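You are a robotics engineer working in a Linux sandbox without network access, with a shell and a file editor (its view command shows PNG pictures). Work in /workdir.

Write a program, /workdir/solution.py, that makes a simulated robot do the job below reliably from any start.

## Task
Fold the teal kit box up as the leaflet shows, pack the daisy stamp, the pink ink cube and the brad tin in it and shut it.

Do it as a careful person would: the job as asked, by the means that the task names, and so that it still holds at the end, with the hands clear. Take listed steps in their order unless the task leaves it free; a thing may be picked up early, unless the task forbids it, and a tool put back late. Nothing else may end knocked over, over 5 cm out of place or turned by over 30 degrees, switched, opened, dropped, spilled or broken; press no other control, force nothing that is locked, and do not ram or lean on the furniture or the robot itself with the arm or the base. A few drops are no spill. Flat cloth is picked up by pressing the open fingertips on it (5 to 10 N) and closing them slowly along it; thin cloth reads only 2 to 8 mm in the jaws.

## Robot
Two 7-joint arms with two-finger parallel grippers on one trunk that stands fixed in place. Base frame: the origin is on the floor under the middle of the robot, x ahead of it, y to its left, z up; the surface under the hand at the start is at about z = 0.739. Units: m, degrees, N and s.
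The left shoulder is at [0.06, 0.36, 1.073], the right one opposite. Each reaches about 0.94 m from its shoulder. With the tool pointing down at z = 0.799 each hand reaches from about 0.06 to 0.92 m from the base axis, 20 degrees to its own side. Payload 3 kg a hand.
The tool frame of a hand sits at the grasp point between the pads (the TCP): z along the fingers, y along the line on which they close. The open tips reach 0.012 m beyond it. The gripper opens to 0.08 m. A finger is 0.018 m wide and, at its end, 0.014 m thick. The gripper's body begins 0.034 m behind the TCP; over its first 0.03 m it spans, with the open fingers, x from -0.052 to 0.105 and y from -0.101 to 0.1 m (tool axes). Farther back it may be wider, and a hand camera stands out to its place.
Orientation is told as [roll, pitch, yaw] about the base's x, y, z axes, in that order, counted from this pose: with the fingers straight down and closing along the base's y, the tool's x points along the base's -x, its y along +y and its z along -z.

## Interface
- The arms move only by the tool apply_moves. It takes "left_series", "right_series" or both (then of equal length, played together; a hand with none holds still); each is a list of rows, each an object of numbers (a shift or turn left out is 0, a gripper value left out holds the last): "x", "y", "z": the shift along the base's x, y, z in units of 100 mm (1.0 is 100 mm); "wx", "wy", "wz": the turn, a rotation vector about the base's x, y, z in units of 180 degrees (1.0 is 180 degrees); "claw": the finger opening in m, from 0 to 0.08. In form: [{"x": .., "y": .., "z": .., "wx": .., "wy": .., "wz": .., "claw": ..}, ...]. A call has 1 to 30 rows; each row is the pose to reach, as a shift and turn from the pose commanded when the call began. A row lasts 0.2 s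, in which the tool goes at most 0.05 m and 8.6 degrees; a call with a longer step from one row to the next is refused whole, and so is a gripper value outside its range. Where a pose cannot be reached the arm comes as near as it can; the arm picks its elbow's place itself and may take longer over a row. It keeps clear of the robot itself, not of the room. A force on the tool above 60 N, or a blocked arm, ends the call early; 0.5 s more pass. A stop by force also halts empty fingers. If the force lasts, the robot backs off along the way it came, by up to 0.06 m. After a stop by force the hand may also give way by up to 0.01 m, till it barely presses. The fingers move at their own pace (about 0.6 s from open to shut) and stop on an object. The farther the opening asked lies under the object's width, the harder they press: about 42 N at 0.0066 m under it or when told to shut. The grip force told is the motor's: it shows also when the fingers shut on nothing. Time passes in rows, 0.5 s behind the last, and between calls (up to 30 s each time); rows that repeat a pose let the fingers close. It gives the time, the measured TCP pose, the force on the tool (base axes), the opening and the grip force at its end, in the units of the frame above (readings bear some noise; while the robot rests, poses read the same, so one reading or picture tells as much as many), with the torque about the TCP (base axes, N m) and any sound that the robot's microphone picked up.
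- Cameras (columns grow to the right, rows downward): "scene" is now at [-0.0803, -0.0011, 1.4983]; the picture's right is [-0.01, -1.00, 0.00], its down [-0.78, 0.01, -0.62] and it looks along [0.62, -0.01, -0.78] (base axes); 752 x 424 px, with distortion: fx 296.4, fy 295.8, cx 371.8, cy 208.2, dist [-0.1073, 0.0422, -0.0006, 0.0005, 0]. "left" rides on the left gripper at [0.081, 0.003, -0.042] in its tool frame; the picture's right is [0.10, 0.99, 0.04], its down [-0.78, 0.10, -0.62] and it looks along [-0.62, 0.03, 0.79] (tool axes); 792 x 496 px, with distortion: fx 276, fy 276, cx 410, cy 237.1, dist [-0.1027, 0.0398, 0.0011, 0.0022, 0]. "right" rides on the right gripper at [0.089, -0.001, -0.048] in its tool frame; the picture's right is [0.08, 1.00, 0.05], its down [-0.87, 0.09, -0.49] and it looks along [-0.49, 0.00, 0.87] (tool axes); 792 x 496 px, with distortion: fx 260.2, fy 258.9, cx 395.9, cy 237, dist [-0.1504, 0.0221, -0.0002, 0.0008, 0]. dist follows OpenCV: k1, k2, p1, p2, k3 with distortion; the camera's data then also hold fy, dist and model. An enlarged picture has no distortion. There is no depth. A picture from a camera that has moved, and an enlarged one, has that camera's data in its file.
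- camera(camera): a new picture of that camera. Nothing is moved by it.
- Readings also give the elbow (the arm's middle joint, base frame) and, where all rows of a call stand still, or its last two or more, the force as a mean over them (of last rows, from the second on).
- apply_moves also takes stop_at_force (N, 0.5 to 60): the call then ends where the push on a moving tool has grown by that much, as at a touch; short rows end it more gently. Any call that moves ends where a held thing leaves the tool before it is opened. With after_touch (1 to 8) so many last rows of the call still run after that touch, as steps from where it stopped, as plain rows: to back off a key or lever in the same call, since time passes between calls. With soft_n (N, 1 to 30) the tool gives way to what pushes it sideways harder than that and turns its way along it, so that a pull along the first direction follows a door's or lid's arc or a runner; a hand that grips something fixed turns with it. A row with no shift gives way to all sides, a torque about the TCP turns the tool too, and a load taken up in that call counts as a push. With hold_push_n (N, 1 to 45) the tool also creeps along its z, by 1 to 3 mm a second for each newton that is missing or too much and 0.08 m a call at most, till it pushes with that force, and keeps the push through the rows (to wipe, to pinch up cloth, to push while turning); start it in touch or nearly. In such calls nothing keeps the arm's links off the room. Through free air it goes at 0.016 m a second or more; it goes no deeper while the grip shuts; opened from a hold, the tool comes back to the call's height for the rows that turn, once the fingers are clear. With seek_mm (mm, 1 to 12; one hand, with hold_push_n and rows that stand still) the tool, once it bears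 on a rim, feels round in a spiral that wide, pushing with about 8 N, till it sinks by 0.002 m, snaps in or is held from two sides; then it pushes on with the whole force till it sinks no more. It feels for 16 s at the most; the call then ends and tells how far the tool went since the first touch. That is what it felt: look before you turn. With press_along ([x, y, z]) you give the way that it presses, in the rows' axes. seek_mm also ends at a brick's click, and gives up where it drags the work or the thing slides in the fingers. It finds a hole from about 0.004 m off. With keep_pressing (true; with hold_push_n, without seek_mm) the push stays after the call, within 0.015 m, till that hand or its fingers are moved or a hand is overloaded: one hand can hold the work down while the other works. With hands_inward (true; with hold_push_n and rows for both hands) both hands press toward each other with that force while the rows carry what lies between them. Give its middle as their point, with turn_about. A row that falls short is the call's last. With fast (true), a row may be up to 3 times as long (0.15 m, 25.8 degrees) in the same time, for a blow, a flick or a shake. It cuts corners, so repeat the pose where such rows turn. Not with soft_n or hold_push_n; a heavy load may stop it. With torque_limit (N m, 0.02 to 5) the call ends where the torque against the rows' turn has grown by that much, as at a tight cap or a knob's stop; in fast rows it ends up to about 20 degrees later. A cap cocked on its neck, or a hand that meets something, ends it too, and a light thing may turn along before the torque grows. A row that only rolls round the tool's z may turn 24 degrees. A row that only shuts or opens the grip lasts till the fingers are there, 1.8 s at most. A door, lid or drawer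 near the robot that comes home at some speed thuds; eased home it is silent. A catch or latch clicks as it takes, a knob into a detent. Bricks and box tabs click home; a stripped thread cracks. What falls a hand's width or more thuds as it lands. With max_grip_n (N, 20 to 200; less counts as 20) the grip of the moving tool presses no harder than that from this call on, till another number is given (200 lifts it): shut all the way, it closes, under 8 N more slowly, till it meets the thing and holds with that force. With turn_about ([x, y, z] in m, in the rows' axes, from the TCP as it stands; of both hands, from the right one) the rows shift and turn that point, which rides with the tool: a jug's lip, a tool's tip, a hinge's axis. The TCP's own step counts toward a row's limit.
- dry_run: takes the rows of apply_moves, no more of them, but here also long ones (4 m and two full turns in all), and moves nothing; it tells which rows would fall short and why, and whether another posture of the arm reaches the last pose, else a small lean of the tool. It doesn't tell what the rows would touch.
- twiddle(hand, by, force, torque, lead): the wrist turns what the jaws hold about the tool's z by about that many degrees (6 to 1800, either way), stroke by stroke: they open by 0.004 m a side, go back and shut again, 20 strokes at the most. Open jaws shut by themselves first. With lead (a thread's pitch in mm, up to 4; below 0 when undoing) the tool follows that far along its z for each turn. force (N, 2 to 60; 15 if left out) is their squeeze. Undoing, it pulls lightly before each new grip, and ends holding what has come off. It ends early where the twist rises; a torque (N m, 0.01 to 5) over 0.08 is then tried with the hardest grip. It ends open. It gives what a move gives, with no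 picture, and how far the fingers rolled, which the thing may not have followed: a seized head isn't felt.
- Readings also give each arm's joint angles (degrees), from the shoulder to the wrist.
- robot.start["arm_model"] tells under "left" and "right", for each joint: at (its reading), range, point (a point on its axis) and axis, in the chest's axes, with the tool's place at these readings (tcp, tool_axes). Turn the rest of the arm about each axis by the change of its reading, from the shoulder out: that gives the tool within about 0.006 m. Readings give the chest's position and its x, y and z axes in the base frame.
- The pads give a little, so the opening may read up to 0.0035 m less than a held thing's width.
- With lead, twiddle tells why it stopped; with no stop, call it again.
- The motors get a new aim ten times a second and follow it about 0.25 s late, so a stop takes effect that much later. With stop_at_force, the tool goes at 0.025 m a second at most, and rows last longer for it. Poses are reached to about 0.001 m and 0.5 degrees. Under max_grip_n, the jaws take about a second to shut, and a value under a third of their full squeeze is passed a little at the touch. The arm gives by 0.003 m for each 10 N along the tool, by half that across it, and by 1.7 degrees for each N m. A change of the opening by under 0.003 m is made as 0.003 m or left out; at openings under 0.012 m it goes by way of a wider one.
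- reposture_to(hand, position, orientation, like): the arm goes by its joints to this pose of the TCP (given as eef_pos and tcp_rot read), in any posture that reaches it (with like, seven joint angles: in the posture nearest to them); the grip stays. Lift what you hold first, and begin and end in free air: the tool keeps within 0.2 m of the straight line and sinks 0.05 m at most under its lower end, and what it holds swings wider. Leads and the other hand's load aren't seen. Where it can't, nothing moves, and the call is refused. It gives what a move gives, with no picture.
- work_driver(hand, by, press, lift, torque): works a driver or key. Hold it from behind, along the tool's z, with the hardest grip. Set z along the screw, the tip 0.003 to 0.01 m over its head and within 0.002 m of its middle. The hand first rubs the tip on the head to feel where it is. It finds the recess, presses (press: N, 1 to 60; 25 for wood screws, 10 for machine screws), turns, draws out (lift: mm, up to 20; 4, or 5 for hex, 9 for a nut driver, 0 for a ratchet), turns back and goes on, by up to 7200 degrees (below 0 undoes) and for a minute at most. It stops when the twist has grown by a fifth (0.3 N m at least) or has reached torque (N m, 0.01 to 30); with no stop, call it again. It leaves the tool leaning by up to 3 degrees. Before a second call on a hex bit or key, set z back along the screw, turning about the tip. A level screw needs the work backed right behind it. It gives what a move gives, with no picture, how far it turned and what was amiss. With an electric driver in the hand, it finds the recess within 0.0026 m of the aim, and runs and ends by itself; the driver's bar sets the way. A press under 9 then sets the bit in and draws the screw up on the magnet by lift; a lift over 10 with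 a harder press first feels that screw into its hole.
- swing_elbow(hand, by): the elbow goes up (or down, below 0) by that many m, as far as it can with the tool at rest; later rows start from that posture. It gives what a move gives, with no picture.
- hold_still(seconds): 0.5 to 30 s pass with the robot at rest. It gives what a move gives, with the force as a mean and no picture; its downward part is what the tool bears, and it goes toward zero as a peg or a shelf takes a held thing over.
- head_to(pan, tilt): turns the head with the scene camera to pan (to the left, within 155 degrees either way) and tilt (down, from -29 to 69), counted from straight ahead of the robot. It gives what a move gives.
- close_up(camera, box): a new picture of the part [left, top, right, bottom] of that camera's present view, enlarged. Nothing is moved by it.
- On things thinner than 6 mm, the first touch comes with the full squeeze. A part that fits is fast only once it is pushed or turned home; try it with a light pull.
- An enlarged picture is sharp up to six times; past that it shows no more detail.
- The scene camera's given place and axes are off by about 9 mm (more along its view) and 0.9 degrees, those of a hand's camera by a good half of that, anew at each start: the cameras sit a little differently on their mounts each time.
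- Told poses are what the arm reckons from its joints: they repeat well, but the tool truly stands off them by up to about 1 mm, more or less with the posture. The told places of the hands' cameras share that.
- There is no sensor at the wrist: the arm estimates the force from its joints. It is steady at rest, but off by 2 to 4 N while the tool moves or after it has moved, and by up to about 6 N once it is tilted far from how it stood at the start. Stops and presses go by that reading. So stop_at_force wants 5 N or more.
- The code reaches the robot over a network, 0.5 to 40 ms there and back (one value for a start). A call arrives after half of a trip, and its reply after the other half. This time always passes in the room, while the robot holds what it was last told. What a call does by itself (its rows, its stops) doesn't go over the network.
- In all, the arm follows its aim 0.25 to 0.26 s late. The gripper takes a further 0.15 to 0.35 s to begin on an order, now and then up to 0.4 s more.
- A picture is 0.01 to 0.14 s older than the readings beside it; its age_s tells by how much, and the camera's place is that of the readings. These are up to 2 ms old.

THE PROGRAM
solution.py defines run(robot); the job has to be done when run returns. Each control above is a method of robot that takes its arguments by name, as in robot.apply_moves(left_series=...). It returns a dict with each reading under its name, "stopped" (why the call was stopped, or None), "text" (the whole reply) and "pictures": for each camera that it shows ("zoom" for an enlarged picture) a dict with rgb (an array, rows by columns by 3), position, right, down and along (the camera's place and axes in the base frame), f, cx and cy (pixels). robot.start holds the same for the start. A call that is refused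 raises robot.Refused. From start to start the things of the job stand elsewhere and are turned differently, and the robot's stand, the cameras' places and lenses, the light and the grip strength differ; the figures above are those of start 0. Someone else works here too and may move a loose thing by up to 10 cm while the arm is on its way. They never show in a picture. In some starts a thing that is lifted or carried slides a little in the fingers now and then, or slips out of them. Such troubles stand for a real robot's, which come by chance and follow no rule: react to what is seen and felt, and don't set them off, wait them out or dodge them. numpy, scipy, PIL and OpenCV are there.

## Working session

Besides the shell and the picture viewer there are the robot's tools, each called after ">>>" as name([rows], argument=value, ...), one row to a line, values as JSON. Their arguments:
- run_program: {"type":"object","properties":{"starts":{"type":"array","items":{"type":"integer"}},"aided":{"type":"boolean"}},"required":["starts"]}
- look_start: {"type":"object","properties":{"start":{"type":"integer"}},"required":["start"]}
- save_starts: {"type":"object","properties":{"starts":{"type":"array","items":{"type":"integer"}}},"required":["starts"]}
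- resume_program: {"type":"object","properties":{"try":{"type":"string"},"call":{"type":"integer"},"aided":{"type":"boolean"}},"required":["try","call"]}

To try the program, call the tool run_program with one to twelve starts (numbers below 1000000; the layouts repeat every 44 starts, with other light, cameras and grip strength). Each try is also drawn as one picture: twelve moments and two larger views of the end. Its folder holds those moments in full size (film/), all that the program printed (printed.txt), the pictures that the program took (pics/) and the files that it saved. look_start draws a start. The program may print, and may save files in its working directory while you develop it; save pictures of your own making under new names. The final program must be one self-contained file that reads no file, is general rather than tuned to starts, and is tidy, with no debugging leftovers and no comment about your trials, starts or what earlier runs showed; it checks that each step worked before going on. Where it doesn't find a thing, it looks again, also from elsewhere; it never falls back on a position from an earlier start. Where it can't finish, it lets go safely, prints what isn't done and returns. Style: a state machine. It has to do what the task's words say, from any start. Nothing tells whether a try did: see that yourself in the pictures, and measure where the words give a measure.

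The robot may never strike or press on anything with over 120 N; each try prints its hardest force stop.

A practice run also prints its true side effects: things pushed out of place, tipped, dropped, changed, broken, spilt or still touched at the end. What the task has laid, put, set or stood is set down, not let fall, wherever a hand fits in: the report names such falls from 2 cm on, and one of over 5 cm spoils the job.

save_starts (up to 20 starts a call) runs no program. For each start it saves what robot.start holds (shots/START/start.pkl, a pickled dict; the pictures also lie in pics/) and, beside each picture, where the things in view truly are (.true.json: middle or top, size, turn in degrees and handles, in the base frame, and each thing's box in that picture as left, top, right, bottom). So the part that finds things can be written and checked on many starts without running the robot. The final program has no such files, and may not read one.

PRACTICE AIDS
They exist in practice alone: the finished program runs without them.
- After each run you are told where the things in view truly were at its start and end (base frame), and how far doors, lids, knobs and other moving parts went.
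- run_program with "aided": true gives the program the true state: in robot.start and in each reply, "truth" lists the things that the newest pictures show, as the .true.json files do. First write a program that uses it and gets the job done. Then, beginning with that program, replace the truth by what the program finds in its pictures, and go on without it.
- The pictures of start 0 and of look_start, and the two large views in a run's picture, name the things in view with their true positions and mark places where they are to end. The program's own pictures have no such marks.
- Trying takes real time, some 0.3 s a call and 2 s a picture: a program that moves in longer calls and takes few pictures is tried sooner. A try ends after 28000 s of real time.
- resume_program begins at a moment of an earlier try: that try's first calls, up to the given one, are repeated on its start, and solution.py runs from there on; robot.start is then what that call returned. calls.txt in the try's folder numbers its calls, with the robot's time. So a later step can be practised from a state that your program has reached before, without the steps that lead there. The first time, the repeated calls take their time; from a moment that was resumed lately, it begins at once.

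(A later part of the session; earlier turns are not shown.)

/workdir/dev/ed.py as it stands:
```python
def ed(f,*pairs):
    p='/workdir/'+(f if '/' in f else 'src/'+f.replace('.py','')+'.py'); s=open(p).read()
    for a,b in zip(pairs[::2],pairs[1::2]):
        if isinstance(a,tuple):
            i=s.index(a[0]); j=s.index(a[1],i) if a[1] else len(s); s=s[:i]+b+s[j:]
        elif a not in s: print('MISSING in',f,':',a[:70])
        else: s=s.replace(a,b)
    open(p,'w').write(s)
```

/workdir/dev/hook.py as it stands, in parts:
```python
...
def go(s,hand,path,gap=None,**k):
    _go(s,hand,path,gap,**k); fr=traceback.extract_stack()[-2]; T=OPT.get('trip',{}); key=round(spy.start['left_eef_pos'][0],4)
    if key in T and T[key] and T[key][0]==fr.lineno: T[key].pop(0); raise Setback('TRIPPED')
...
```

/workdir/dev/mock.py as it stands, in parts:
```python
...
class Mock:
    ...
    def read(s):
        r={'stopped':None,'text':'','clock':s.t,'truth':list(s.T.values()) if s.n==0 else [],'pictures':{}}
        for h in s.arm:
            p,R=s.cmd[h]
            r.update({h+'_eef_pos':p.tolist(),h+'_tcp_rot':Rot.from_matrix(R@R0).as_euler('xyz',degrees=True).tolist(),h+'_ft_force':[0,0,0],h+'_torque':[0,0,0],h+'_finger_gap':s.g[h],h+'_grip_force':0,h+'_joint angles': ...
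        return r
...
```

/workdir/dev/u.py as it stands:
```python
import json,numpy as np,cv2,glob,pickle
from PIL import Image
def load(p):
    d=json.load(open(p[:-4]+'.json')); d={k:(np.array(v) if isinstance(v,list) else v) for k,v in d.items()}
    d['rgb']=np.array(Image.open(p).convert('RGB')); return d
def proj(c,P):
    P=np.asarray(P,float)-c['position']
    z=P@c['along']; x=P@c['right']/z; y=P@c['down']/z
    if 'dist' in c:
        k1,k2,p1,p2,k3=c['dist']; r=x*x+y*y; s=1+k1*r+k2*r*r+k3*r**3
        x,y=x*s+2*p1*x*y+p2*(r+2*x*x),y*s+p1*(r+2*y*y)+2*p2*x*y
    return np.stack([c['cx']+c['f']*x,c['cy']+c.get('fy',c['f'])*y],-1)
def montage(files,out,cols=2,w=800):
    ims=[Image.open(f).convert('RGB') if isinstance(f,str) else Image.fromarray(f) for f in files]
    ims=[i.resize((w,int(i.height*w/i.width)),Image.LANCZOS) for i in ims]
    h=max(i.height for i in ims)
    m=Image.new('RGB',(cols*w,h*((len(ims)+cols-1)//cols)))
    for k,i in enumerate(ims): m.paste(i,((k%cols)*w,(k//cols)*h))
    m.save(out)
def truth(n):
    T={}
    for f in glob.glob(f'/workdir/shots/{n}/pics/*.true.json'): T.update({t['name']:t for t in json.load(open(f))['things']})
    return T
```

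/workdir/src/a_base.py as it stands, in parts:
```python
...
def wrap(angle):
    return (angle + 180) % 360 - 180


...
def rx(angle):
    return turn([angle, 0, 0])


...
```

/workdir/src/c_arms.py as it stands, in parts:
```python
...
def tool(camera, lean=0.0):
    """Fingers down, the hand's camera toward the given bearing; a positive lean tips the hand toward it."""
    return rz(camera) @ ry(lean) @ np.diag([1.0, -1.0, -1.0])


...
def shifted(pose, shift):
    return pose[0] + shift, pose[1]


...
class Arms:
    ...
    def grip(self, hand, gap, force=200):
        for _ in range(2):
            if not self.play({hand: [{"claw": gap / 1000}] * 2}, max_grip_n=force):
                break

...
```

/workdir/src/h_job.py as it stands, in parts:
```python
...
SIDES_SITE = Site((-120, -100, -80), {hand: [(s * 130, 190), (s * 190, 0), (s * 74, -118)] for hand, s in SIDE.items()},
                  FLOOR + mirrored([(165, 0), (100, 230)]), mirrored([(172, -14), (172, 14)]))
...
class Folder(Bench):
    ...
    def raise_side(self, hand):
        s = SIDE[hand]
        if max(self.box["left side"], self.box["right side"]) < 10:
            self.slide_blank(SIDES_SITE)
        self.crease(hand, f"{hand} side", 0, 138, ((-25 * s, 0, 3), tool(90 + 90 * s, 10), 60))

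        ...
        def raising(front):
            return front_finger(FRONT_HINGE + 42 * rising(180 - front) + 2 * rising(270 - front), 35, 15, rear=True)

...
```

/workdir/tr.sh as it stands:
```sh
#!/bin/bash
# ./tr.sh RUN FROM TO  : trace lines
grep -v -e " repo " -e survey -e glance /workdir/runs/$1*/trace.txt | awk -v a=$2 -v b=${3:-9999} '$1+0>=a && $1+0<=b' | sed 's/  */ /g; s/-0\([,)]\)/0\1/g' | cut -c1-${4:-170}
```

>>> run_program(starts=[499925,964370,717336,251076,188612], aided=true)

```text
start 499925: the program ran to its end; ended at 623 s after 349 calls; force stops 0; side effects: none; picture: runs/078_start499925/film.png
truly, at the start (base frame, m): teal kit box middle [0.428, -0.018, 0.732], turned -102.0 degrees; daisy stamp middle [0.324, 0.237, 0.746], turned 71.0 degrees; teal kit box inside top [0.43, -0.019, 0.734], turned -102.0 degrees; pink ink cube middle [0.397, 0.221, 0.746], turned 31.0 degrees; brad tin middle [0.479, 0.178, 0.746], turned 108.0 degrees; teal kit box lid middle [0.611, -0.058, 0.732], turned to 0.0 degrees (shut 90.0, open 0.0); teal kit box back wall middle [0.522, -0.039, 0.732], turned to -0.0 degrees (shut 90.0, open 0.0); teal kit box left lid wing middle [0.636, 0.039, 0.732], turned to 0.0 degrees (shut 90.0, open 0.0); teal kit box lid flap middle [0.696, -0.076, 0.732], turned to 0.0 degrees (shut 90.0, open 0.0); teal kit box left back ear middle [0.545, 0.07, 0.732], turned to 0.0 degrees (shut 90.0, open 0.0); teal kit box right lid wing middle [0.593, -0.157, 0.732], turned to 0.0 degrees (shut 90.0, open 0.0); teal kit box right back ear middle [0.498, -0.147, 0.732], turned to 0.0 degrees (shut 90.0, open 0.0); teal kit box left side middle [0.452, 0.09, 0.732], turned to -0.0 degrees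 (shut 90.0, open 0.0); teal kit box right side middle [0.405, -0.127, 0.732], turned to 0.0 degrees (shut 90.0, open 0.0); teal kit box front wall middle [0.334, 0.002, 0.732], turned to -0.0 degrees (shut 90.0, open 0.0); kit box leaflet middle [0.937, -0.045, 0.863], turned -83.0 degrees
truly, at the end (base frame, m): teal kit box middle [0.497, -0.066, 0.732], turned -178.0 degrees; daisy stamp middle [0.324, 0.237, 0.746], turned 71.0 degrees; teal kit box inside top [0.497, -0.068, 0.734], turned -178.0 degrees; pink ink cube middle [0.397, 0.221, 0.746], turned 31.0 degrees; brad tin middle [0.479, 0.178, 0.746], turned 108.0 degrees; teal kit box wall top middle [0.495, 0.002, 0.781], turned to 89.4 degrees (shut 90.0, open 0.0); teal kit box front wall middle [0.495, 0.005, 0.757], turned to 89.4 degrees (shut 90.0, open 0.0); kit goods board middle [0.398, 0.201, 0.734], turned 68.0 degrees; teal kit box inner wall middle [0.495, -0.002, 0.757], turned to 89.8 degrees (shut 90.0, open 0.0); teal kit box right front ear middle [0.437, 0.0, 0.757], turned to 89.6 degrees (shut 90.0, open 0.0); teal kit box lid flap middle [0.506, -0.34, 0.732], turned to 0.3 degrees (shut 90.0, open 0.0); teal kit box left side middle [0.584, -0.063, 0.757], turned to 89.2 degrees (shut 90.0, open 0.0); teal kit box right side middle [0.411, -0.069, 0.757], turned to 89.2 degrees (shut 90.0, open 0.0); teal kit box lid middle [0.504, -0.254, 0.732], turned to -0.0 degrees (shut 90.0, open 0.0); teal kit box right lid wing middle [0.403, -0.26, 0.732], turned to 0.2 degrees (shut 90.0, open 0.0); teal kit box left lid wing middle [0.604, -0.253, 0.732], turned to 0.3 degrees (shut 90.0, open 0.0)
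truly, parts that move: teal kit box lid turns from 90 (shut) to 0 (open) degrees: 0 at the start, 0 to 1.7 on the way, -0 at the end; teal kit box back wall turns from 90 (shut) to 0 (open) degrees: -0 at the start, -2.1 to 2.4 on the way, -0 at the end; teal kit box left lid wing turns from 90 (shut) to 0 (open) degrees: 0 at the start, 0 to 0.3 on the way, 0.3 at the end; teal kit box lid flap turns from 90 (shut) to 0 (open) degrees: 0 at the start, 0 to 0.3 on the way, 0.3 at the end; teal kit box left back ear turns from 90 (shut) to 0 (open) degrees: 0 at the start, -3 to 146.6 on the way, 83.7 at the end; teal kit box right lid wing turns from 90 (shut) to 0 (open) degrees: 0 at the start, 0 to 0.5 on the way, 0.2 at the end; teal kit box right back ear turns from 90 (shut) to 0 (open) degrees: 0 at the start, -3.6 to 146.9 on the way, 83.6 at the end; teal kit box left side turns from 90 (shut) to 0 (open) degrees: -0 at the start, -0 to 135.9 on the way, 89.2 at the end
Setback in the state act: TRIPPED

start 964370: the program ran to its end; ended at 844 s after 476 calls; force stops 1, the hardest at 272 N; side effects: none; picture: runs/078_start964370/film.png
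truly, at the start (base frame, m): teal kit box middle [0.445, -0.274, 0.742], turned 172.0 degrees; daisy stamp middle [0.298, 0.026, 0.756], turned -104.0 degrees; teal kit box inside top [0.445, -0.276, 0.743], turned 172.0 degrees; pink ink cube middle [0.353, 0.013, 0.755], turned 123.0 degrees; brad tin middle [0.43, -0.041, 0.755], turned -111.0 degrees; teal kit box back wall middle [0.431, -0.369, 0.742], turned to -0.0 degrees (shut 90.0, open 0.0); teal kit box left back ear middle [0.541, -0.385, 0.742], turned to 0.0 degrees (shut 90.0, open 0.0); teal kit box left lid wing middle [0.517, -0.477, 0.742], turned to 0.0 degrees (shut 90.0, open 0.0); teal kit box lid middle [0.418, -0.459, 0.742], turned to 0.0 degrees (shut 90.0, open 0.0); teal kit box left side middle [0.555, -0.29, 0.742], turned to -0.0 degrees (shut 90.0, open 0.0); teal kit box lid flap middle [0.405, -0.545, 0.742], turned to 0.0 degrees (shut 90.0, open 0.0); teal kit box right lid wing middle [0.318, -0.448, 0.742], turned to 0.0 degrees (shut 90.0, open 0.0); teal kit box right back ear middle [0.322, -0.353, 0.742], turned to 0.0 degrees (shut 90.0, open 0.0); teal kit box inner wall middle [0.467, -0.124, 0.742], turned to -0.0 degrees (shut 90.0, open 0.0); kit goods board middle [0.358, 0.0, 0.743], turned 76.0 degrees; teal kit box wall top middle [0.463, -0.151, 0.742], turned to -0.0 degrees (shut 90.0, open 0.0)
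truly, at the end (base frame, m): teal kit box middle [0.413, -0.345, 0.742], turned -80.0 degrees; daisy stamp middle [0.298, 0.026, 0.756], turned -104.0 degrees; teal kit box inside top [0.415, -0.345, 0.743], turned -80.0 degrees; pink ink cube middle [0.353, 0.013, 0.755], turned 123.0 degrees; brad tin middle [0.43, -0.041, 0.755], turned -111.0 degrees; kit goods board middle [0.358, 0.0, 0.743], turned 76.0 degrees; teal kit box right side middle [0.428, -0.431, 0.766], turned to 89.1 degrees (shut 90.0, open 0.0); teal kit box right back ear middle [0.492, -0.392, 0.766], turned to 87.2 degrees (shut 90.0, open 0.0); teal kit box left lid wing middle [0.583, -0.214, 0.742], turned to -0.0 degrees (shut 90.0, open 0.0); teal kit box right lid wing middle [0.618, -0.412, 0.742], turned to 0.1 degrees (shut 90.0, open 0.0); teal kit box left back ear middle [0.474, -0.274, 0.766], turned to 80.6 degrees (shut 90.0, open 0.0); teal kit box left side middle [0.398, -0.26, 0.766], turned to 89.2 degrees (shut 90.0, open 0.0); teal kit box wall top middle [0.345, -0.357, 0.791], turned to 89.2 degrees (shut 90.0, open 0.0); teal kit box back wall middle [0.508, -0.329, 0.742], turned to -0.0 degrees (shut 90.0, open 0.0); teal kit box inner wall middle [0.349, -0.356, 0.767], turned to 90.0 degrees (shut 90.0, open 0.0); teal kit box front wall middle [0.342, -0.358, 0.766], turned to 89.4 degrees (shut 90.0, open 0.0)
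truly, parts that move: teal kit box back wall turns from 90 (shut) to 0 (open) degrees: -0 at the start, -1.8 to 1.8 on the way, -0 at the end; teal kit box left back ear turns from 90 (shut) to 0 (open) degrees: 0 at the start, -3.2 to 146.8 on the way, 80.6 at the end; teal kit box left lid wing turns from 90 (shut) to 0 (open) degrees: 0 at the start, 0 to 0.4 on the way, -0 at the end; teal kit box lid turns from 90 (shut) to 0 (open) degrees: 0 at the start, -0.3 to 1.3 on the way, 0 at the end; teal kit box left side turns from 90 (shut) to 0 (open) degrees: -0 at the start, -0 to 136.1 on the way, 89.2 at the end; teal kit box lid flap turns from 90 (shut) to 0 (open) degrees: 0 at the start, 0 to 0.5 on the way, 0.5 at the end; teal kit box right lid wing turns from 90 (shut) to 0 (open) degrees: 0 at the start, 0 to 0.2 on the way, 0.1 at the end; teal kit box right back ear turns from 90 (shut) to 0 (open) degrees: 0 at the start, -2.9 to 148.3 on the way, 87.2 at the end
Setback in the state act: stopped in row 2 (right hand): the force on the tool passed its limit at 272 N (the readings are from after the stop); the commanded pose is now the measured one
Setback in the state act: TRIPPED

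start 717336: the program ran to its end; ended at 644 s after 365 calls; force stops 0; side effects: none; picture: runs/078_start717336/film.png
truly, at the start (base frame, m): teal kit box middle [0.521, -0.162, 0.739], turned -99.0 degrees; daisy stamp middle [0.5, 0.168, 0.754], turned -154.0 degrees; teal kit box inside top [0.522, -0.162, 0.741], turned -99.0 degrees; pink ink cube middle [0.561, 0.127, 0.754], turned 105.0 degrees; brad tin middle [0.621, 0.093, 0.753], turned 164.0 degrees; teal kit box back wall middle [0.616, -0.177, 0.739], turned to -0.0 degrees (shut 90.0, open 0.0); teal kit box right back ear middle [0.598, -0.286, 0.739], turned to 0.0 degrees (shut 90.0, open 0.0); teal kit box right lid wing middle [0.693, -0.291, 0.739], turned to 0.0 degrees (shut 90.0, open 0.0); teal kit box lid middle [0.706, -0.191, 0.739], turned to 0.0 degrees (shut 90.0, open 0.0); kit goods board middle [0.556, 0.14, 0.741], turned 64.0 degrees; teal kit box right side middle [0.503, -0.272, 0.739], turned to 0.0 degrees (shut 90.0, open 0.0); teal kit box left back ear middle [0.633, -0.067, 0.739], turned to 0.0 degrees (shut 90.0, open 0.0); teal kit box lid flap middle [0.791, -0.205, 0.739], turned to 0.0 degrees (shut 90.0, open 0.0); teal kit box left lid wing middle [0.724, -0.092, 0.739], turned to 0.0 degrees (shut 90.0, open 0.0); teal kit box left side middle [0.538, -0.052, 0.739], turned to -0.0 degrees (shut 90.0, open 0.0); teal kit box front wall middle [0.425, -0.147, 0.739], turned to -0.0 degrees (shut 90.0, open 0.0)
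truly, at the end (base frame, m): teal kit box middle [0.493, -0.166, 0.74], turned -170.0 degrees; daisy stamp middle [0.5, 0.168, 0.754], turned -154.0 degrees; teal kit box inside top [0.493, -0.168, 0.741], turned -170.0 degrees; pink ink cube middle [0.561, 0.127, 0.754], turned 105.0 degrees; brad tin middle [0.621, 0.093, 0.753], turned 164.0 degrees; teal kit box wall top middle [0.481, -0.098, 0.789], turned to 89.2 degrees (shut 90.0, open 0.0); kit goods board middle [0.556, 0.14, 0.741], turned 64.0 degrees; teal kit box front wall middle [0.48, -0.095, 0.764], turned to 89.4 degrees (shut 90.0, open 0.0); teal kit box inner wall middle [0.482, -0.102, 0.764], turned to 89.9 degrees (shut 90.0, open 0.0); teal kit box right front ear middle [0.424, -0.108, 0.764], turned to 89.6 degrees (shut 90.0, open 0.0); teal kit box lid flap middle [0.539, -0.436, 0.74], turned to 0.3 degrees (shut 90.0, open 0.0); teal kit box left side middle [0.578, -0.151, 0.764], turned to 89.2 degrees (shut 90.0, open 0.0); teal kit box right side middle [0.407, -0.181, 0.764], turned to 89.2 degrees (shut 90.0, open 0.0); teal kit box right lid wing middle [0.426, -0.371, 0.74], turned to 0.1 degrees (shut 90.0, open 0.0); teal kit box lid middle [0.524, -0.351, 0.739], turned to 0.0 degrees (shut 90.0, open 0.0); teal kit box left back ear middle [0.564, -0.227, 0.764], turned to 80.9 degrees (shut 90.0, open 0.0)
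truly, parts that move: teal kit box back wall turns from 90 (shut) to 0 (open) degrees: -0 at the start, -2.3 to 2.3 on the way, -0 at the end; teal kit box right back ear turns from 90 (shut) to 0 (open) degrees: 0 at the start, -3.7 to 147 on the way, 81.3 at the end; teal kit box right lid wing turns from 90 (shut) to 0 (open) degrees: 0 at the start, 0 to 0.1 on the way, 0.1 at the end; teal kit box lid turns from 90 (shut) to 0 (open) degrees: 0 at the start, -0.4 to 1.7 on the way, 0 at the end; teal kit box right side turns from 90 (shut) to 0 (open) degrees: 0 at the start, 0 to 136.3 on the way, 89.2 at the end; teal kit box left back ear turns from 90 (shut) to 0 (open) degrees: 0 at the start, -4.8 to 146.3 on the way, 80.9 at the end; teal kit box lid flap turns from 90 (shut) to 0 (open) degrees: 0 at the start, 0 to 0.3 on the way, 0.3 at the end; teal kit box left lid wing turns from 90 (shut) to 0 (open) degrees: 0 at the start, 0 to 0.4 on the way, 0.4 at the end
Setback in the state act: TRIPPED

start 251076: the program ran to its end; ended at 678 s after 412 calls; force stops 2, the hardest at 60 N; side effects: none; picture: runs/078_start251076/film.png
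truly, at the start (base frame, m): teal kit box middle [0.464, -0.176, 0.746], turned -70.0 degrees; daisy stamp middle [0.54, 0.079, 0.76], turned 107.0 degrees; teal kit box inside top [0.465, -0.175, 0.748], turned -70.0 degrees; pink ink cube middle [0.484, 0.022, 0.76], turned -5.0 degrees; brad tin middle [0.384, 0.046, 0.76], turned 76.0 degrees; teal kit box right back ear middle [0.592, -0.246, 0.746], turned to 0.0 degrees (shut 90.0, open 0.0); teal kit box right side middle [0.502, -0.28, 0.746], turned to -0.0 degrees (shut 90.0, open 0.0); teal kit box back wall middle [0.554, -0.142, 0.746], turned to -0.0 degrees (shut 90.0, open 0.0); teal kit box right lid wing middle [0.677, -0.204, 0.746], turned to 0.0 degrees (shut 90.0, open 0.0); teal kit box right front ear middle [0.411, -0.314, 0.746], turned to -0.0 degrees (shut 90.0, open 0.0); kit goods board middle [0.479, 0.048, 0.748], turned -82.0 degrees; teal kit box lid middle [0.639, -0.11, 0.746], turned to -0.0 degrees (shut 90.0, open 0.0); teal kit box front wall middle [0.373, -0.209, 0.746], turned to -0.0 degrees (shut 90.0, open 0.0); teal kit box wall top middle [0.347, -0.219, 0.746], turned to -0.0 degrees (shut 90.0, open 0.0); teal kit box left lid wing middle [0.607, -0.015, 0.746], turned to 0.0 degrees (shut 90.0, open 0.0); teal kit box left back ear middle [0.515, -0.038, 0.746], turned to 0.0 degrees (shut 90.0, open 0.0)
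truly, at the end (base frame, m): teal kit box middle [0.605, -0.056, 0.75], turned -132.0 degrees; daisy stamp middle [0.54, 0.079, 0.76], turned 107.0 degrees; teal kit box inside top [0.606, -0.058, 0.751], turned -132.0 degrees; pink ink cube middle [0.484, 0.022, 0.76], turned -5.0 degrees; brad tin middle [0.384, 0.046, 0.76], turned 76.0 degrees; teal kit box right lid wing middle [0.68, -0.258, 0.746], turned to 0.5 degrees (shut 90.0, open 0.0); teal kit box right back ear middle [0.618, -0.154, 0.775], turned to 77.0 degrees (shut 90.0, open 0.0); teal kit box right side middle [0.545, -0.124, 0.774], turned to 81.8 degrees (shut 90.0, open 0.0)
truly, parts that move: teal kit box right back ear turns from 90 (shut) to 0 (open) degrees: 0 at the start, -6.9 to 146.4 on the way, 77 at the end; teal kit box right side turns from 90 (shut) to 0 (open) degrees: -0 at the start, -0 to 137.9 on the way, 81.8 at the end; teal kit box back wall turns from 90 (shut) to 0 (open) degrees: -0 at the start, -4.3 to 1.4 on the way, 0.9 at the end; teal kit box right lid wing turns from 90 (shut) to 0 (open) degrees: 0 at the start, 0 to 0.5 on the way, 0.5 at the end; teal kit box right front ear turns from 90 (shut) to 0 (open) degrees: -0 at the start, -6.9 to 142.9 on the way, 84.7 at the end; teal kit box lid turns from 90 (shut) to 0 (open) degrees: -0 at the start, -0 to 1.3 on the way, 0.9 at the end; teal kit box front wall turns from 90 (shut) to 0 (open) degrees: -0 at the start, -0 to 90.6 on the way, 50.1 at the end; teal kit box wall top turns from 90 (shut) to 0 (open) degrees: -0 at the start, -0 to 71.5 on the way, 39.8 at the end
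Setback in the state act: stopped in row 3 (right hand): the force on the tool passed its limit at 60 N (the readings are from after the stop); the commanded pose is now the measured one
Setback in the state act: TRIPPED
Setback in the state act: stopped in row 3 (left hand): the force on the tool passed its limit at 60 N (the readings are from after the stop); the commanded pose is now the measured one
Setback in the state act: reposture_to was refused: it found no way there; nothing moved
Setback in the state act: reposture_to was refused: it found no way there; nothing moved
Setback in the state act: reposture_to was refused: it found no way there; nothing moved
Setback in the state act: reposture_to was refused: it found no way there; nothing moved
Setback in the state act: reposture_to was refused: it found no way there; nothing moved
Not done: turn the right ears in, lock the front wall, raise the back wall, fold the left wing, fold the right wing, fold the flap, set the tray upright, pack the daisy stamp, pack the pink ink cube, pack the brad tin, shut the lid.

start 188612: the program ran to its end; ended at 938 s after 514 calls; force stops 1, the hardest at 66 N; side effects: none; picture: runs/078_start188612/film.png
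truly, at the start (base frame, m): teal kit box middle [0.455, -0.224, 0.737], turned 171.0 degrees; daisy stamp middle [0.558, 0.027, 0.751], turned -110.0 degrees; teal kit box inside top [0.454, -0.225, 0.738], turned 171.0 degrees; pink ink cube middle [0.488, 0.035, 0.751], turned -86.0 degrees; brad tin middle [0.387, 0.086, 0.75], turned -87.0 degrees; teal kit box left lid wing middle [0.524, -0.428, 0.737], turned to 0.0 degrees (shut 90.0, open 0.0); teal kit box left back ear middle [0.549, -0.336, 0.737], turned to 0.0 degrees (shut 90.0, open 0.0); teal kit box lid middle [0.425, -0.409, 0.737], turned to 0.0 degrees (shut 90.0, open 0.0); teal kit box back wall middle [0.439, -0.319, 0.737], turned to -0.0 degrees (shut 90.0, open 0.0); teal kit box left side middle [0.564, -0.241, 0.737], turned to -0.0 degrees (shut 90.0, open 0.0); teal kit box lid flap middle [0.411, -0.494, 0.737], turned to 0.0 degrees (shut 90.0, open 0.0); teal kit box right lid wing middle [0.325, -0.396, 0.737], turned to 0.0 degrees (shut 90.0, open 0.0); teal kit box right back ear middle [0.33, -0.301, 0.737], turned to 0.0 degrees (shut 90.0, open 0.0); kit goods board middle [0.475, 0.04, 0.738], turned -115.0 degrees; teal kit box left front ear middle [0.58, -0.145, 0.737], turned to -0.0 degrees (shut 90.0, open 0.0); teal kit box right side middle [0.345, -0.206, 0.737], turned to 0.0 degrees (shut 90.0, open 0.0)
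truly, at the end (base frame, m): teal kit box middle [0.429, -0.195, 0.737], turned -85.0 degrees; daisy stamp middle [0.558, 0.027, 0.751], turned -110.0 degrees; teal kit box inside top [0.431, -0.194, 0.739], turned -85.0 degrees; pink ink cube middle [0.488, 0.035, 0.751], turned -86.0 degrees; brad tin middle [0.387, 0.086, 0.75], turned -87.0 degrees; kit goods board middle [0.475, 0.04, 0.738], turned -115.0 degrees; teal kit box right side middle [0.437, -0.281, 0.762], turned to 89.2 degrees (shut 90.0, open 0.0); teal kit box right back ear middle [0.506, -0.247, 0.762], turned to 83.6 degrees (shut 90.0, open 0.0); teal kit box left lid wing middle [0.61, -0.077, 0.737], turned to 0.0 degrees (shut 90.0, open 0.0); teal kit box right lid wing middle [0.628, -0.277, 0.737], turned to -0.0 degrees (shut 90.0, open 0.0); teal kit box left back ear middle [0.493, -0.129, 0.762], turned to 87.0 degrees (shut 90.0, open 0.0); teal kit box left side middle [0.422, -0.108, 0.762], turned to 89.2 degrees (shut 90.0, open 0.0); teal kit box back wall middle [0.525, -0.186, 0.737], turned to -0.0 degrees (shut 90.0, open 0.0); teal kit box wall top middle [0.361, -0.201, 0.786], turned to 89.4 degrees (shut 90.0, open 0.0); teal kit box inner wall middle [0.365, -0.2, 0.762], turned to 89.8 degrees (shut 90.0, open 0.0); teal kit box lid middle [0.616, -0.177, 0.737], turned to 0.0 degrees (shut 90.0, open 0.0)
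truly, parts that move: teal kit box left lid wing turns from 90 (shut) to 0 (open) degrees: 0 at the start, 0 to 1.4 on the way, 0 at the end; teal kit box left back ear turns from 90 (shut) to 0 (open) degrees: 0 at the start, -2.6 to 147.4 on the way, 87 at the end; teal kit box lid turns from 90 (shut) to 0 (open) degrees: 0 at the start, 0 to 1.3 on the way, 0 at the end; teal kit box back wall turns from 90 (shut) to 0 (open) degrees: -0 at the start, -1.7 to 2.1 on the way, -0 at the end; teal kit box left side turns from 90 (shut) to 0 (open) degrees: -0 at the start, -0 to 135.7 on the way, 89.2 at the end; teal kit box lid flap turns from 90 (shut) to 0 (open) degrees: 0 at the start, 0 to 0 on the way, 0 at the end; teal kit box right lid wing turns from 90 (shut) to 0 (open) degrees: 0 at the start, 0 to 0.3 on the way, -0 at the end; teal kit box right back ear turns from 90 (shut) to 0 (open) degrees: 0 at the start, -5.6 to 147 on the way, 83.6 at the end
Setback in the state act: TRIPPED
Setback in the state act: stopped in row 17 (left hand): the force on the tool passed its limit at 66 N (the readings are from after the stop); the commanded pose is now the measured one
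```

```bash
cd /workdir && for d in runs/078*; do echo "--- $d"; sed -n '/== lock/,$p' $d/log.txt | cut -c1-110; awk '/^== lock/{n++} n==2' $d/trace.txt | grep lock_f | tail -n +9 | cut -c1-110 | head -3; awk '/^== lock/{n++} n==2' $d/trace.txt | grep "lock_f:1386" | grep -o ")g[0-9]*" | tr '\n' ' '; echo; done
```

```text
--- runs/078_start188612
#303 559s == lock the front wall
#321 SETBACK TRIPPED ['lock_front:1385', 'go:1788']
#332 survey (498,-259,-150) err(0.4,-1.2,0.4) RS=80/88 LS=80/88 RBE=87/81 LBE=87/81 FW=89/90 WT=80/70 IW=0/108
#332 608s == lock the front wall
#351 survey (565,-135,-175) err(0.2,-1.0,0.1) RBE=87/81 LBE=87/81 FW=89/51 WT=80/46 IW=0/57
#363 SETBACK stopped in row 17 (left hand): the force on the tool passed its limit at 66 N (the readings are f
#374 survey (568,-135,-175) err(-0.4,-0.8,0.2) RBE=79/79 LBE=80/79 FW=51/51 WT=76/54 IW=0/25
#374 681s == turn the right ears in
#394 survey (430,-195,-85) err(-0.2,0.3,-0.3) WT=76/53 IW=0/25
#418 survey (431,-197,-84) err(-1.0,0.3,-0.6) RS=80/80 RFE=86/85 RBE=86/86 WT=76/53 IW=0/25
#418 764s == lock the front wall
#438 survey (535,-181,-190) err(-0.4,-0.2,-0.0) WT=76/53 IW=0/25
#470 survey (540,-188,-190) err(-0.6,-1.1,0.1) RBE=84/84 LBE=77/76 FW=88/89 WT=86/89
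#470 858s == turn the left ears in
#490 survey (430,-196,-84) err(-0.6,-0.1,-0.6)
#514 survey (430,-195,-84) err(-0.6,-1.1,-0.6) LS=89/89 LFE=90/90 LBE=88/87
#514 END 938s RS=89 LS=89 RFE=90 LFE=90 RBE=84 LBE=87 FW=89 WT=89 IW=90 BW=-0 LID=0 RW=-0 LW=0 FL=0
342 lock_f:1362  R(-103.4,0.1,94.2)F(-1,1,-1)g40 |    
352 lock_f:1365 repo L(-56.7,-273.5,215.0)F(-1,0,-0)g79 |    
353 lock_f:1365  L(-52.4,-218.8,87.3)F(-1,-1,-0)g34 |    

--- runs/078_start251076
#279 501s == lock the front wall
#298 SETBACK TRIPPED ['lock_front:1385', 'go:1788']
#309 survey (550,-159,-89) err(0.1,1.9,-0.0) RBE=81/81 LBE=85/84 FW=46/49 WT=93/40 IW=0/58
#309 550s == lock the front wall
#328 survey (609,-122,-170) err(-0.9,-0.1,-0.0) WT=93/40 IW=0/58
#349 SETBACK stopped in row 3 (left hand): the force on the tool passed its limit at 60 N (the readings are fr
#360 survey (605,-56,-132) err(0.3,0.1,0.2) RBE=77/77 LBE=81/81 FW=51/50 WT=110/40 IW=0/66
#360 638s == turn the right ears in
#360 SETBACK reposture_to was refused: it found no way there; nothing moved ['turn_ears:1310', 'hold:1026', 'a
#368 survey (605,-56,-132) err(0.1,-0.0,0.1) RS=81/82 RFE=85/85 RBE=76/77 WT=110/40 IW=0/66
#368 646s == turn the right ears in
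#368 SETBACK reposture_to was refused: it found no way there; nothing moved ['turn_ears:1310', 'hold:1026', 'a
#376 survey (605,-56,-132) err(0.1,-0.0,0.1) RS=81/82 RFE=85/85 RBE=76/77 WT=110/40 IW=0/66
#376 652s == turn the right ears in
#376 SETBACK reposture_to was refused: it found no way there; nothing moved ['turn_ears:1310', 'hold:1026', 'a
#384 survey (605,-56,-132) err(0.1,0.0,0.1) RS=81/82 RFE=85/85 RBE=77/77 WT=110/40 IW=0/66
#384 659s == turn the right ears in
#384 SETBACK reposture_to was refused: it found no way there; nothing moved ['turn_ears:1310', 'hold:1026', 'a
#392 survey (605,-56,-132) err(0.2,-0.1,0.1) RS=81/82 RFE=85/85 RBE=77/77 WT=110/40 IW=0/66
#392 666s == turn the right ears in
#392 SETBACK reposture_to was refused: it found no way there; nothing moved ['turn_ears:1310', 'hold:1026', 'a
#400 survey (605,-56,-132) err(0.1,-0.1,0.1) RS=81/82 RFE=85/85 RBE=77/77 WT=110/40 IW=0/66
#402 END 678s RS=82 LS=80 RFE=85 LFE=86 RBE=77 LBE=81 FW=50 WT=40 IW=66 BW=1 LID=1 RW=0 LW=1 FL=1
319 lock_f:1362  R(103.2,0.5,94.3)F(-2,-1,0)g40 |    
329 lock_f:1365 repo L(-62.0,-273.0,214.9)F(-1,1,-1)g80 |  box(-1,0,0)  
330 lock_f:1365  L(-51.9,-219.0,87.7)F(1,0,-0)g34 |    
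)g9 
--- runs/078_start499925
#284 507s == lock the front wall
#302 SETBACK TRIPPED ['lock_front:1385', 'go:1788']
#313 survey (497,-64,-178) err(0.6,-1.1,0.2) RBE=87/86 LBE=86/85 FW=50/51 WT=89/57 IW=0/34
#313 558s == lock the front wall
#349 survey (498,-68,-178) err(1.2,-2.0,0.1) RBE=85/84 LBE=85/84 FW=87/89 WT=86/89
#349 END 623s RS=89 LS=89 RFE=90 LFE=90 RBE=84 LBE=84 FW=89 WT=89 IW=90 BW=-0 LID=-0 RW=0 LW=0 FL=0
323 lock_f:1376  L(-50.2,-67.6,64.3)F(1,-5,-1)g35 | LFE=90 FW=90 box(1,-2,0)  
324 lock_f:1379  L(-50.6,-62.3,33.3)F(-1,-6,6)g34 | FW=88 WT=88 IW=52   
325 lock_f:1380  R(-0.1,128.1,214.0)F(-1,-2,-1)g72 | RS=89 RBE=84 box(1,0,0)  
)g17 )g13 )g9 
--- runs/078_start717336
#282 507s == lock the front wall
#300 SETBACK TRIPPED ['lock_front:1385', 'go:1788']
#311 survey (522,-104,-156) err(1.2,-2.1,0.9) RBE=84/84 LBE=86/84 FW=49/50 WT=88/56 IW=0/35
#311 555s == lock the front wall
#330 survey (491,-164,-170) err(1.7,-1.3,0.3) WT=88/56 IW=0/35
#365 survey (494,-167,-171) err(1.0,-1.6,0.7) RBE=82/81 LBE=82/81 FW=88/89 WT=86/89
#365 END 644s RS=89 LS=89 RFE=90 LFE=90 RBE=81 LBE=81 FW=89 WT=89 IW=90 BW=-0 LID=0 RW=0 LW=0 FL=0
321 lock_f:1362  R(-100.7,-0.1,94.2)F(1,-0,-2)g40 |    
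331 lock_f:1365 repo L(-61.0,-273.4,214.9)F(-0,2,0)g80 |  box(2,-1,0)  
332 lock_f:1365  L(-51.6,-219.5,86.3)F(1,0,1)g34 |    
)g20 )g9 
--- runs/078_start964370
#347 618s == lock the front wall
#365 SETBACK TRIPPED ['lock_front:1385', 'go:1788']
#376 survey (543,-200,-155) err(0.7,-0.3,-0.0) RBE=81/81 LBE=85/84 FW=49/50 WT=91/56 IW=0/37
#376 668s == lock the front wall
#395 survey (520,-195,-175) err(0.4,-1.1,0.3) WT=91/56 IW=0/37
#432 survey (523,-199,-175) err(0.7,-1.3,0.3) RBE=79/78 LBE=82/81 FW=87/89 WT=86/89
#432 764s == turn the right ears in
#452 survey (414,-346,-80) err(-0.8,-1.0,-0.0)
#476 survey (414,-346,-80) err(-0.9,-1.1,-0.1) RS=90/89 RFE=90/90 RBE=89/87
#476 END 844s RS=89 LS=89 RFE=90 LFE=90 RBE=87 LBE=81 FW=89 WT=89 IW=90 BW=-0 LID=0 RW=0 LW=-0 FL=0
386 lock_f:1362  R(-102.7,0.3,93.8)F(0,1,-0)g40 |    
396 lock_f:1365 repo L(-56.7,-273.9,215.0)F(-2,-1,1)g80 |    
397 lock_f:1365  L(-52.6,-219.4,87.4)F(-0,2,2)g34 |    
)g16 )g9 
```

```bash
cd /workdir; d=runs/078_start964370; head -16 $d/log.txt | cut -c1-260; n=$(grep "272 N" $d/trace.txt | cut -d' ' -f1); ./tr.sh 078_start964370 $((n-6)) $((n+2)) 170; awk -v n=$n '$1>=n-3 && $1<=n+1' $d/joints.txt | cut -c1-150
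```

```text
#0 0s == find the box
#49 survey (445,-275,172) err(0.5,-0.7,0.4)
#49 77s == raise the left side
#70 survey (421,-312,-141) err(-0.0,-0.6,-0.2)
#89 survey (417,-339,-89) err(0.0,-0.9,0.3)
#107 survey (416,-344,-82) err(-0.0,-0.4,-0.2)
#125 SETBACK stopped in row 2 (right hand): the force on the tool passed its limit at 272 N (the readings are from after the stop); the commanded pose is now the measured one ['raise_side:1296', 'crease:1284', 'go:1787']
#136 survey (420,-354,-81) err(-0.8,-1.0,0.4) LS=1/1
#136 220s == raise the left side
#168 survey (421,-355,-81) err(-0.1,-0.7,-0.6) LS=79/80
#168 282s == raise the right side
#200 survey (421,-356,-82) err(-0.8,-0.2,-0.4) RS=79/80
#200 344s == turn the left ears in
#236 survey (421,-356,-82) err(-0.0,-0.3,-0.5) LS=80/80 LFE=88/87 LBE=87/87
#236 421s == turn the right ears in
#272 survey (421,-356,-82) err(0.0,-1.2,-0.3) RS=80/80 RFE=86/87 RBE=87/86
119 crease:1279 R(22.1,0.6,16.3)F(1,-2,9)g60 | 
120 crease:1279 P R(22.0,0.6,16.0)F(0,-4,27)g60 | 
121 crease:1281 hold L(-179.9,-0.3,87.0)F(-1,1,1)g0 R(22.1,0.7,16.0)F(0,-4,28)g60 | 
123 catch_:1238 L(-156.7,-1.0,16.8)F(0,4,4)g0 | 
124 catch_:1239 L(-147.2,-0.6,13.0)F(-17,-2,8)g0 | 
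125 crease:1284 L(-145.8,0.1,12.7)F(-1,4,2)g0 | box(9,1,1) stopped in row 2 (right hand): the force on the tool passed its limit at 272 N (the readings are fro 
126 L(-146.5,-0.3,62.5)F(1,2,1)g0 | 
127 R(26.8,0.5,64.9)F(3,0,0)g60 | 
123 [25.5, 52.5, 35.5, 100.8, -43.9, 41.6, 93.0] [-63.3, 31.8, 42.3, 153.3, -59.9, 14.8, -63.1] 
124 [27.0, 54.1, 35.1, 97.9, -43.4, 43.1, 92.5] [-63.3, 31.8, 42.3, 153.2, -60.0, 14.8, -63.1] 
125 [27.3, 54.1, 34.9, 97.8, -43.3, 43.2, 92.6] [-63.1, 31.4, 42.3, 153.4, -60.0, 14.8, -62.6] 
126 [25.2, 48.4, 37.7, 100.2, -39.9, 46.4, 90.9] [-63.2, 31.5, 42.3, 153.3, -60.0, 14.8, -62.8] 
```

```bash
cd /workdir && cat > dev/stops.py <<'E'
import glob,re,sys
fs=[f for f in sorted(glob.glob('/workdir/runs/*/trace.txt')) if int(f[14:17])>=int(sys.argv[1]) and int(f[14:17]) not in (67,68,69,70)]
for f in fs:
    L=open(f).read().split('\n'); src=open(f.replace('trace.txt','solution.py')).read().split('\n'); st=''
    for i,l in enumerate(L):
        if l.startswith('=='): st=l[3:]
        m=re.search(r'stopped(?: in row (\d+))? \((\w+) hand\): the force on the tool passed its limit at (\d+)',l)
        if m:
            w=l.split()[1]; n=int(w.split(':')[1]); b=re.search(r'box\(.*?\)',l)
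            print(f[14:17],f[23:-10],st[:22],f'r{m[1]}',m[2][0].upper(),m[3],'|',src[n-1].strip()[5:40],'|',' '.join(re.findall(r'[LR]\(.*?\)(F\(.*?\))',L[i-1])),b[0] if b else '')
print(len(fs))
E
python3 dev/stops.py 53; grep -ho "limit at [0-9]* N" runs/0[5-7]*/printed.txt | awk '{print $3}' | sort -n | uniq -c | awk '{printf "%s:%s ",$2,$1}'; echo; grep -h "catch_" runs/07[28]*/trace.txt runs/065*/trace.txt | awk 'NR%2==0' | grep -o "F([^)]*)" | tr -d 'F()' | awk -F, '{print int(sqrt($1*$1+$2*$2)/3)*3}' | sort -n | uniq -c | awk '{printf "%s:%s ",$2,$1}'
```

```text
053 16 raise the right side r4 L 60 | go(hand, [lifting(min(angle, 60), 8 | F(16,-0,0) box(-4,0,0)
055 377630 raise the left side r18 R 64 | steer(grips, places, step=5) | F(2,-5,15) F(3,1,18) box(12,5,24)
055 377630 raise the left side r23 R 66 | steer(grips, places, step=5) | F(-1,-3,12) F(3,-1,17) box(20,-10,24)
055 377630 raise the left side r11 R 66 | steer(grips, places, step=5) | F(-2,-2,14) F(4,-2,17) box(6,5,9)
055 53532 raise the left side r2 R 60 | hold(other, *holder) | F(-2,2,0) 
056 610801 raise the left side r26 R 60 | steer(grips, places, step=5) | F(-7,-0,14) F(5,-6,19) 
056 687347 raise the left side r2 R 60 | hold(other, *holder) | F(1,1,1) 
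059 377630 raise the left side r26 R 60 | steer(grips, places, step=3) | F(1,-2,12) F(2,1,19) box(14,1,21)
060 137298 raise the right side r14 L 60 | go(hand, [beside(5, 0.3), beside(-7 | F(1,-1,2) box(-3,1,0)
060 335512 raise the left side r4 R 60 | go(hand, [lifting(min(angle, 60), 8 | F(-15,-2,4) box(3,1,0)
060 964370 raise the left side r21 R 64 | steer(grips, places, step=3) | F(-3,1,14) F(3,-2,18) box(-4,-16,6)
061 522530 raise the left side r3 R 60 | go(hand, [lifting(min(angle, 60), 8 | F(-15,-4,7) 
065 602401 raise the left side r14 R 60 | go(hand, [beside(5, 0.3), beside(-7 | F(-1,-1,1) box(1,0,0)
065 643246 raise the left side r14 R 60 | go(hand, [beside(5, 0.3), beside(-7 | F(1,0,1) box(1,1,0)
065 799185 raise the left side r3 R 60 | go(hand, [lifting(min(angle, 60), 8 | F(-17,-4,7) box(3,0,0)
072 181259 raise the back wall r18 R 60 | go("right", [shifted(front_grasp(ti | F(-1,-1,7) box(1,1,0)
072 227645 raise the left side r3 R 60 | go(hand, [lifting(min(angle, 60), 8 | F(-14,1,4) box(5,0,1)
072 284909 raise the right side r2 L 60 | go(hand, [lifting(min(angle, 60), 8 | F(20,-3,2) box(-1,0,0)
072 719565 raise the right side r7 R 60 |  = hinge + UP * self.feel_table(han | F(2,1,-0) 
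076 499925 lock the front wall r10 L 67 | go("left", inside, step=2) | F(9,-18,32) box(-1,-1,-1)
076 499925 lock the front wall r11 L 65 | go("left", inside, step=2) | F(8,-6,23) 
076 499925 lock the front wall r11 L 65 | go("left", inside, step=2) | F(5,-7,25) box(1,-2,0)
076 499925 lock the front wall r10 L 65 | go("left", inside, step=2) | F(8,-5,24) box(-1,-1,0)
076 499925 lock the front wall r11 L 66 | go("left", inside, step=2) | F(7,-7,23) box(-1,-2,0)
078 188612 lock the front wall r17 L 66 | go("left", inside, step=2) | F(6,-8,24) box(-3,-1,0)
078 251076 raise the left side r3 R 60 | go(hand, [lifting(min(angle, 60), 8 | F(-11,-0,2) box(4,2,-1)
078 251076 lock the front wall r3 L 60 | arms.press("left", force, rows=7, k | F(5,-6,29) box(-7,4,0)
078 964370 raise the left side r2 R 272 | go(hand, [lifting(min(angle, 60), 8 | F(-17,-2,8) box(9,1,1)
112
60:36 61:3 62:4 63:1 64:7 65:5 66:4 67:1 68:2 69:1 71:1 72:1 76:1 88:2 92:1 101:1 272:1 
0:2 6:4 9:33 12:92 15:41 18:6 
```

```bash
cd /workdir; grep turn runs/070*/log.txt | awk '{t=$1; if($2!="turn") t=t" "$2; n[t]++; if($0~/stopped/) s[t]++} END{for(k in n) printf "%s %d/%d; ",k,s[k],n[k]}'; echo; cat mk40.sh; cat ms.sh; grep -n "LIM" dev/mock2.py | head -3; ./tr.sh 078_start251076 340 352 120;  ./tr.sh 078_start251076 298 301 120; ./tr.sh 078_start188612 321 324 120
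```

```text
fwd8 0/3; lean-5 2/3; base 2/3; lean15 2/3; fwd-8 0/3; fwd14 0/3; fwd4 0/3; lean0fwd10 0/3; cam90 12 1/3; 
#!/bin/bash
export OMP_NUM_THREADS=1; cd /workdir
python3 dev/mock2.py "$@" $(seq 0 21) > /tmp/a.txt & python3 dev/mock2.py "$@" $(seq 22 43) > /tmp/b.txt; wait; cat /tmp/a.txt /tmp/b.txt > /tmp/m.txt
#!/bin/bash
# compact print of /tmp/m.txt
sed 's/raise the //; s/turn the //; s/fold the //; s/ the / /; s/left /L/; s/right /R/; s/ in:/:/; s/ [a-z]*:/&/' /tmp/m.txt | awk '/^[0-9]/{printf "\n%s",$1; next}{n=split($NF,a,">"); t=(n>1?a[2]:a[1]); $NF=t; printf " |%s",$0}'; echo
49:LIM=dict(err=-1,joint=8,clear=10,link=24,low=10,wall=25,elbw=60,leaf=10)
71:        bad+=[f'   {name}: {k} {v[0]} {v[1]}' for k,v in m.worst.items() if v[0]<LIM[k]]
340 lock_f:1380 R(7.2,128.7,211.2)F(-2,-1,0)g72 | RS=86 IW=87 
341 lock_f:1381 L(-50.3,-57.6,30.6)F(-1,-1,-2)g34 | IW=89 box(-4,-1,0) 
342 lock_f:1382 L(-50.5,-60.8,30.6)F(0,-1,-1)g25 | LS=87 IW=98 box(-4,0,0) 
343 lock_f:1383 L(-50.8,-61.2,24.5)F(0,0,3)g24 | WT=62 
344 lock_f:1385 L(-50.2,-66.4,22.8)F(-1,1,-2)g9 | RS=88 WT=67 IW=113 box(-4,3,0) 
345 lock_f:1386 L(-50.1,-66.3,22.8)F(-1,1,-2)g9 | box(-3,2,0) 
346 lock_f:1390 L(-50.2,-66.3,22.8)F(-1,1,-2)g9 | 
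347 lock_f:1393 P L(-51.2,-65.5,22.8)F(3,-5,18)g9 | box(-4,3,0) 
348 lock_f:1393 P L(-51.9,-64.8,21.3)F(5,-6,29)g9 | box(-5,4,0) 
349 lock_f:1393 P L(-54.1,-64.3,19.4)F(0,1,3)g9 | WT=70 IW=110 box(-7,4,0) stopped in row 3 (left hand): the force on th
350 L(-53.2,-64.4,20.0)F(0,2,4)g23 | WT=65 IW=101 box(-7,1,1) 
351 L(-52.7,-64.2,69.0)F(0,-1,-2)g24 | WT=61 box(-6,-5,0) t8 
352 L(-61.8,-117.3,213.7)F(0,1,0)g24 | WT=58 BW=-1 box(-15,-70,0) t22 
298 lock_f:1385 L(-49.7,-64.7,23.2)F(1,2,7)g9 | FW=90 WT=72 IW=109 box(-3,4,0) 
299 L(-49.3,-64.7,23.6)F(2,1,2)g23 | FW=88 WT=64 IW=98 box(-4,-2,0) 
300 L(-48.7,-65.3,71.4)F(-1,1,-2)g23 | WT=61 box(-2,-7,0) t8 
301 L(-70.3,-116.1,212.5)F(0,2,-1)g24 | BW=-1 box(-24,-71,0) t23 
321 lock_f:1385 L(-50.1,-65.5,23.2)F(-3,1,1)g9 | LS=88 WT=73 IW=107 box(-3,3,0) 
322 L(-50.3,-65.5,22.0)F(-3,0,-1)g23 | WT=70 box(-3,2,0) 
323 L(-50.4,-65.3,72.0)F(0,-2,-2)g23 | 
324 L(-78.0,-113.0,214.4)F(-2,0,-1)g23 | 
```

```bash
cd /workdir && ./mk40.sh "= side" 2>&1 | tail -2; cp /tmp/m.txt /tmp/m0.txt; cat > /tmp/e.py <<'E'
from ed import ed
ed('h_job',
'''    def raise_side(self, hand):
''','''    def raise_side(self, hand):
        """The other hand is canted as for sliding the blank, since the floor shifts a little under it."""
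''',
'''((-25 * s, 0, 3), tool(90 + 90 * s, 10), 60))''','''((-25 * s, -24, 6), rx(-7) @ tool(90 + 90 * s, 10), 20))''',
'''        if abs(wrap(self.box["yaw"] - SIDES_SITE.yaws[1])) > 35:
''','''        if self.box["front"] > 25 or abs(wrap(self.box["yaw"] - SIDES_SITE.yaws[1])) > 35:
''',
'''            self.go("left", [shifted(raising(start), (0, -30, 5)), *map(raising, np.linspace(start, 90, 12))], step=8)
''','''            way = [raising(a) for a in np.linspace(min(start, 50), 90, 12)]
            self.go("left", [shifted(way[0], (0, -30, 5)), *way], step=8)
''')
ed('g_bench',
'''            self.arms.grip(hand, min(gap + 14, 80))
''','''            self.arms.grip(hand, np.clip(gap + 14, 50, 80))
''')
E
cd dev && PYTHONPATH=. python3 /tmp/e.py; cd ..; ./mk40.sh "= side" 2>&1 | tail -2; for f in /tmp/m0.txt /tmp/m.txt; do echo $f $(grep -c '^[0-9]' $f); grep "^  " $f | sed 's/raise the //' | awk '{k=$1" "$3; n[k]++; if(!(k in m)||$4<m[k]) m[k]=$4} END{for(k in n) printf "%s n=%d min=%s; ",k,n[k],m[k]; print ""}'; done
```

```text
Still running in the background as job /tmp/bash_jobs.1000/b5a968d85bb7 (pid 25744).
```

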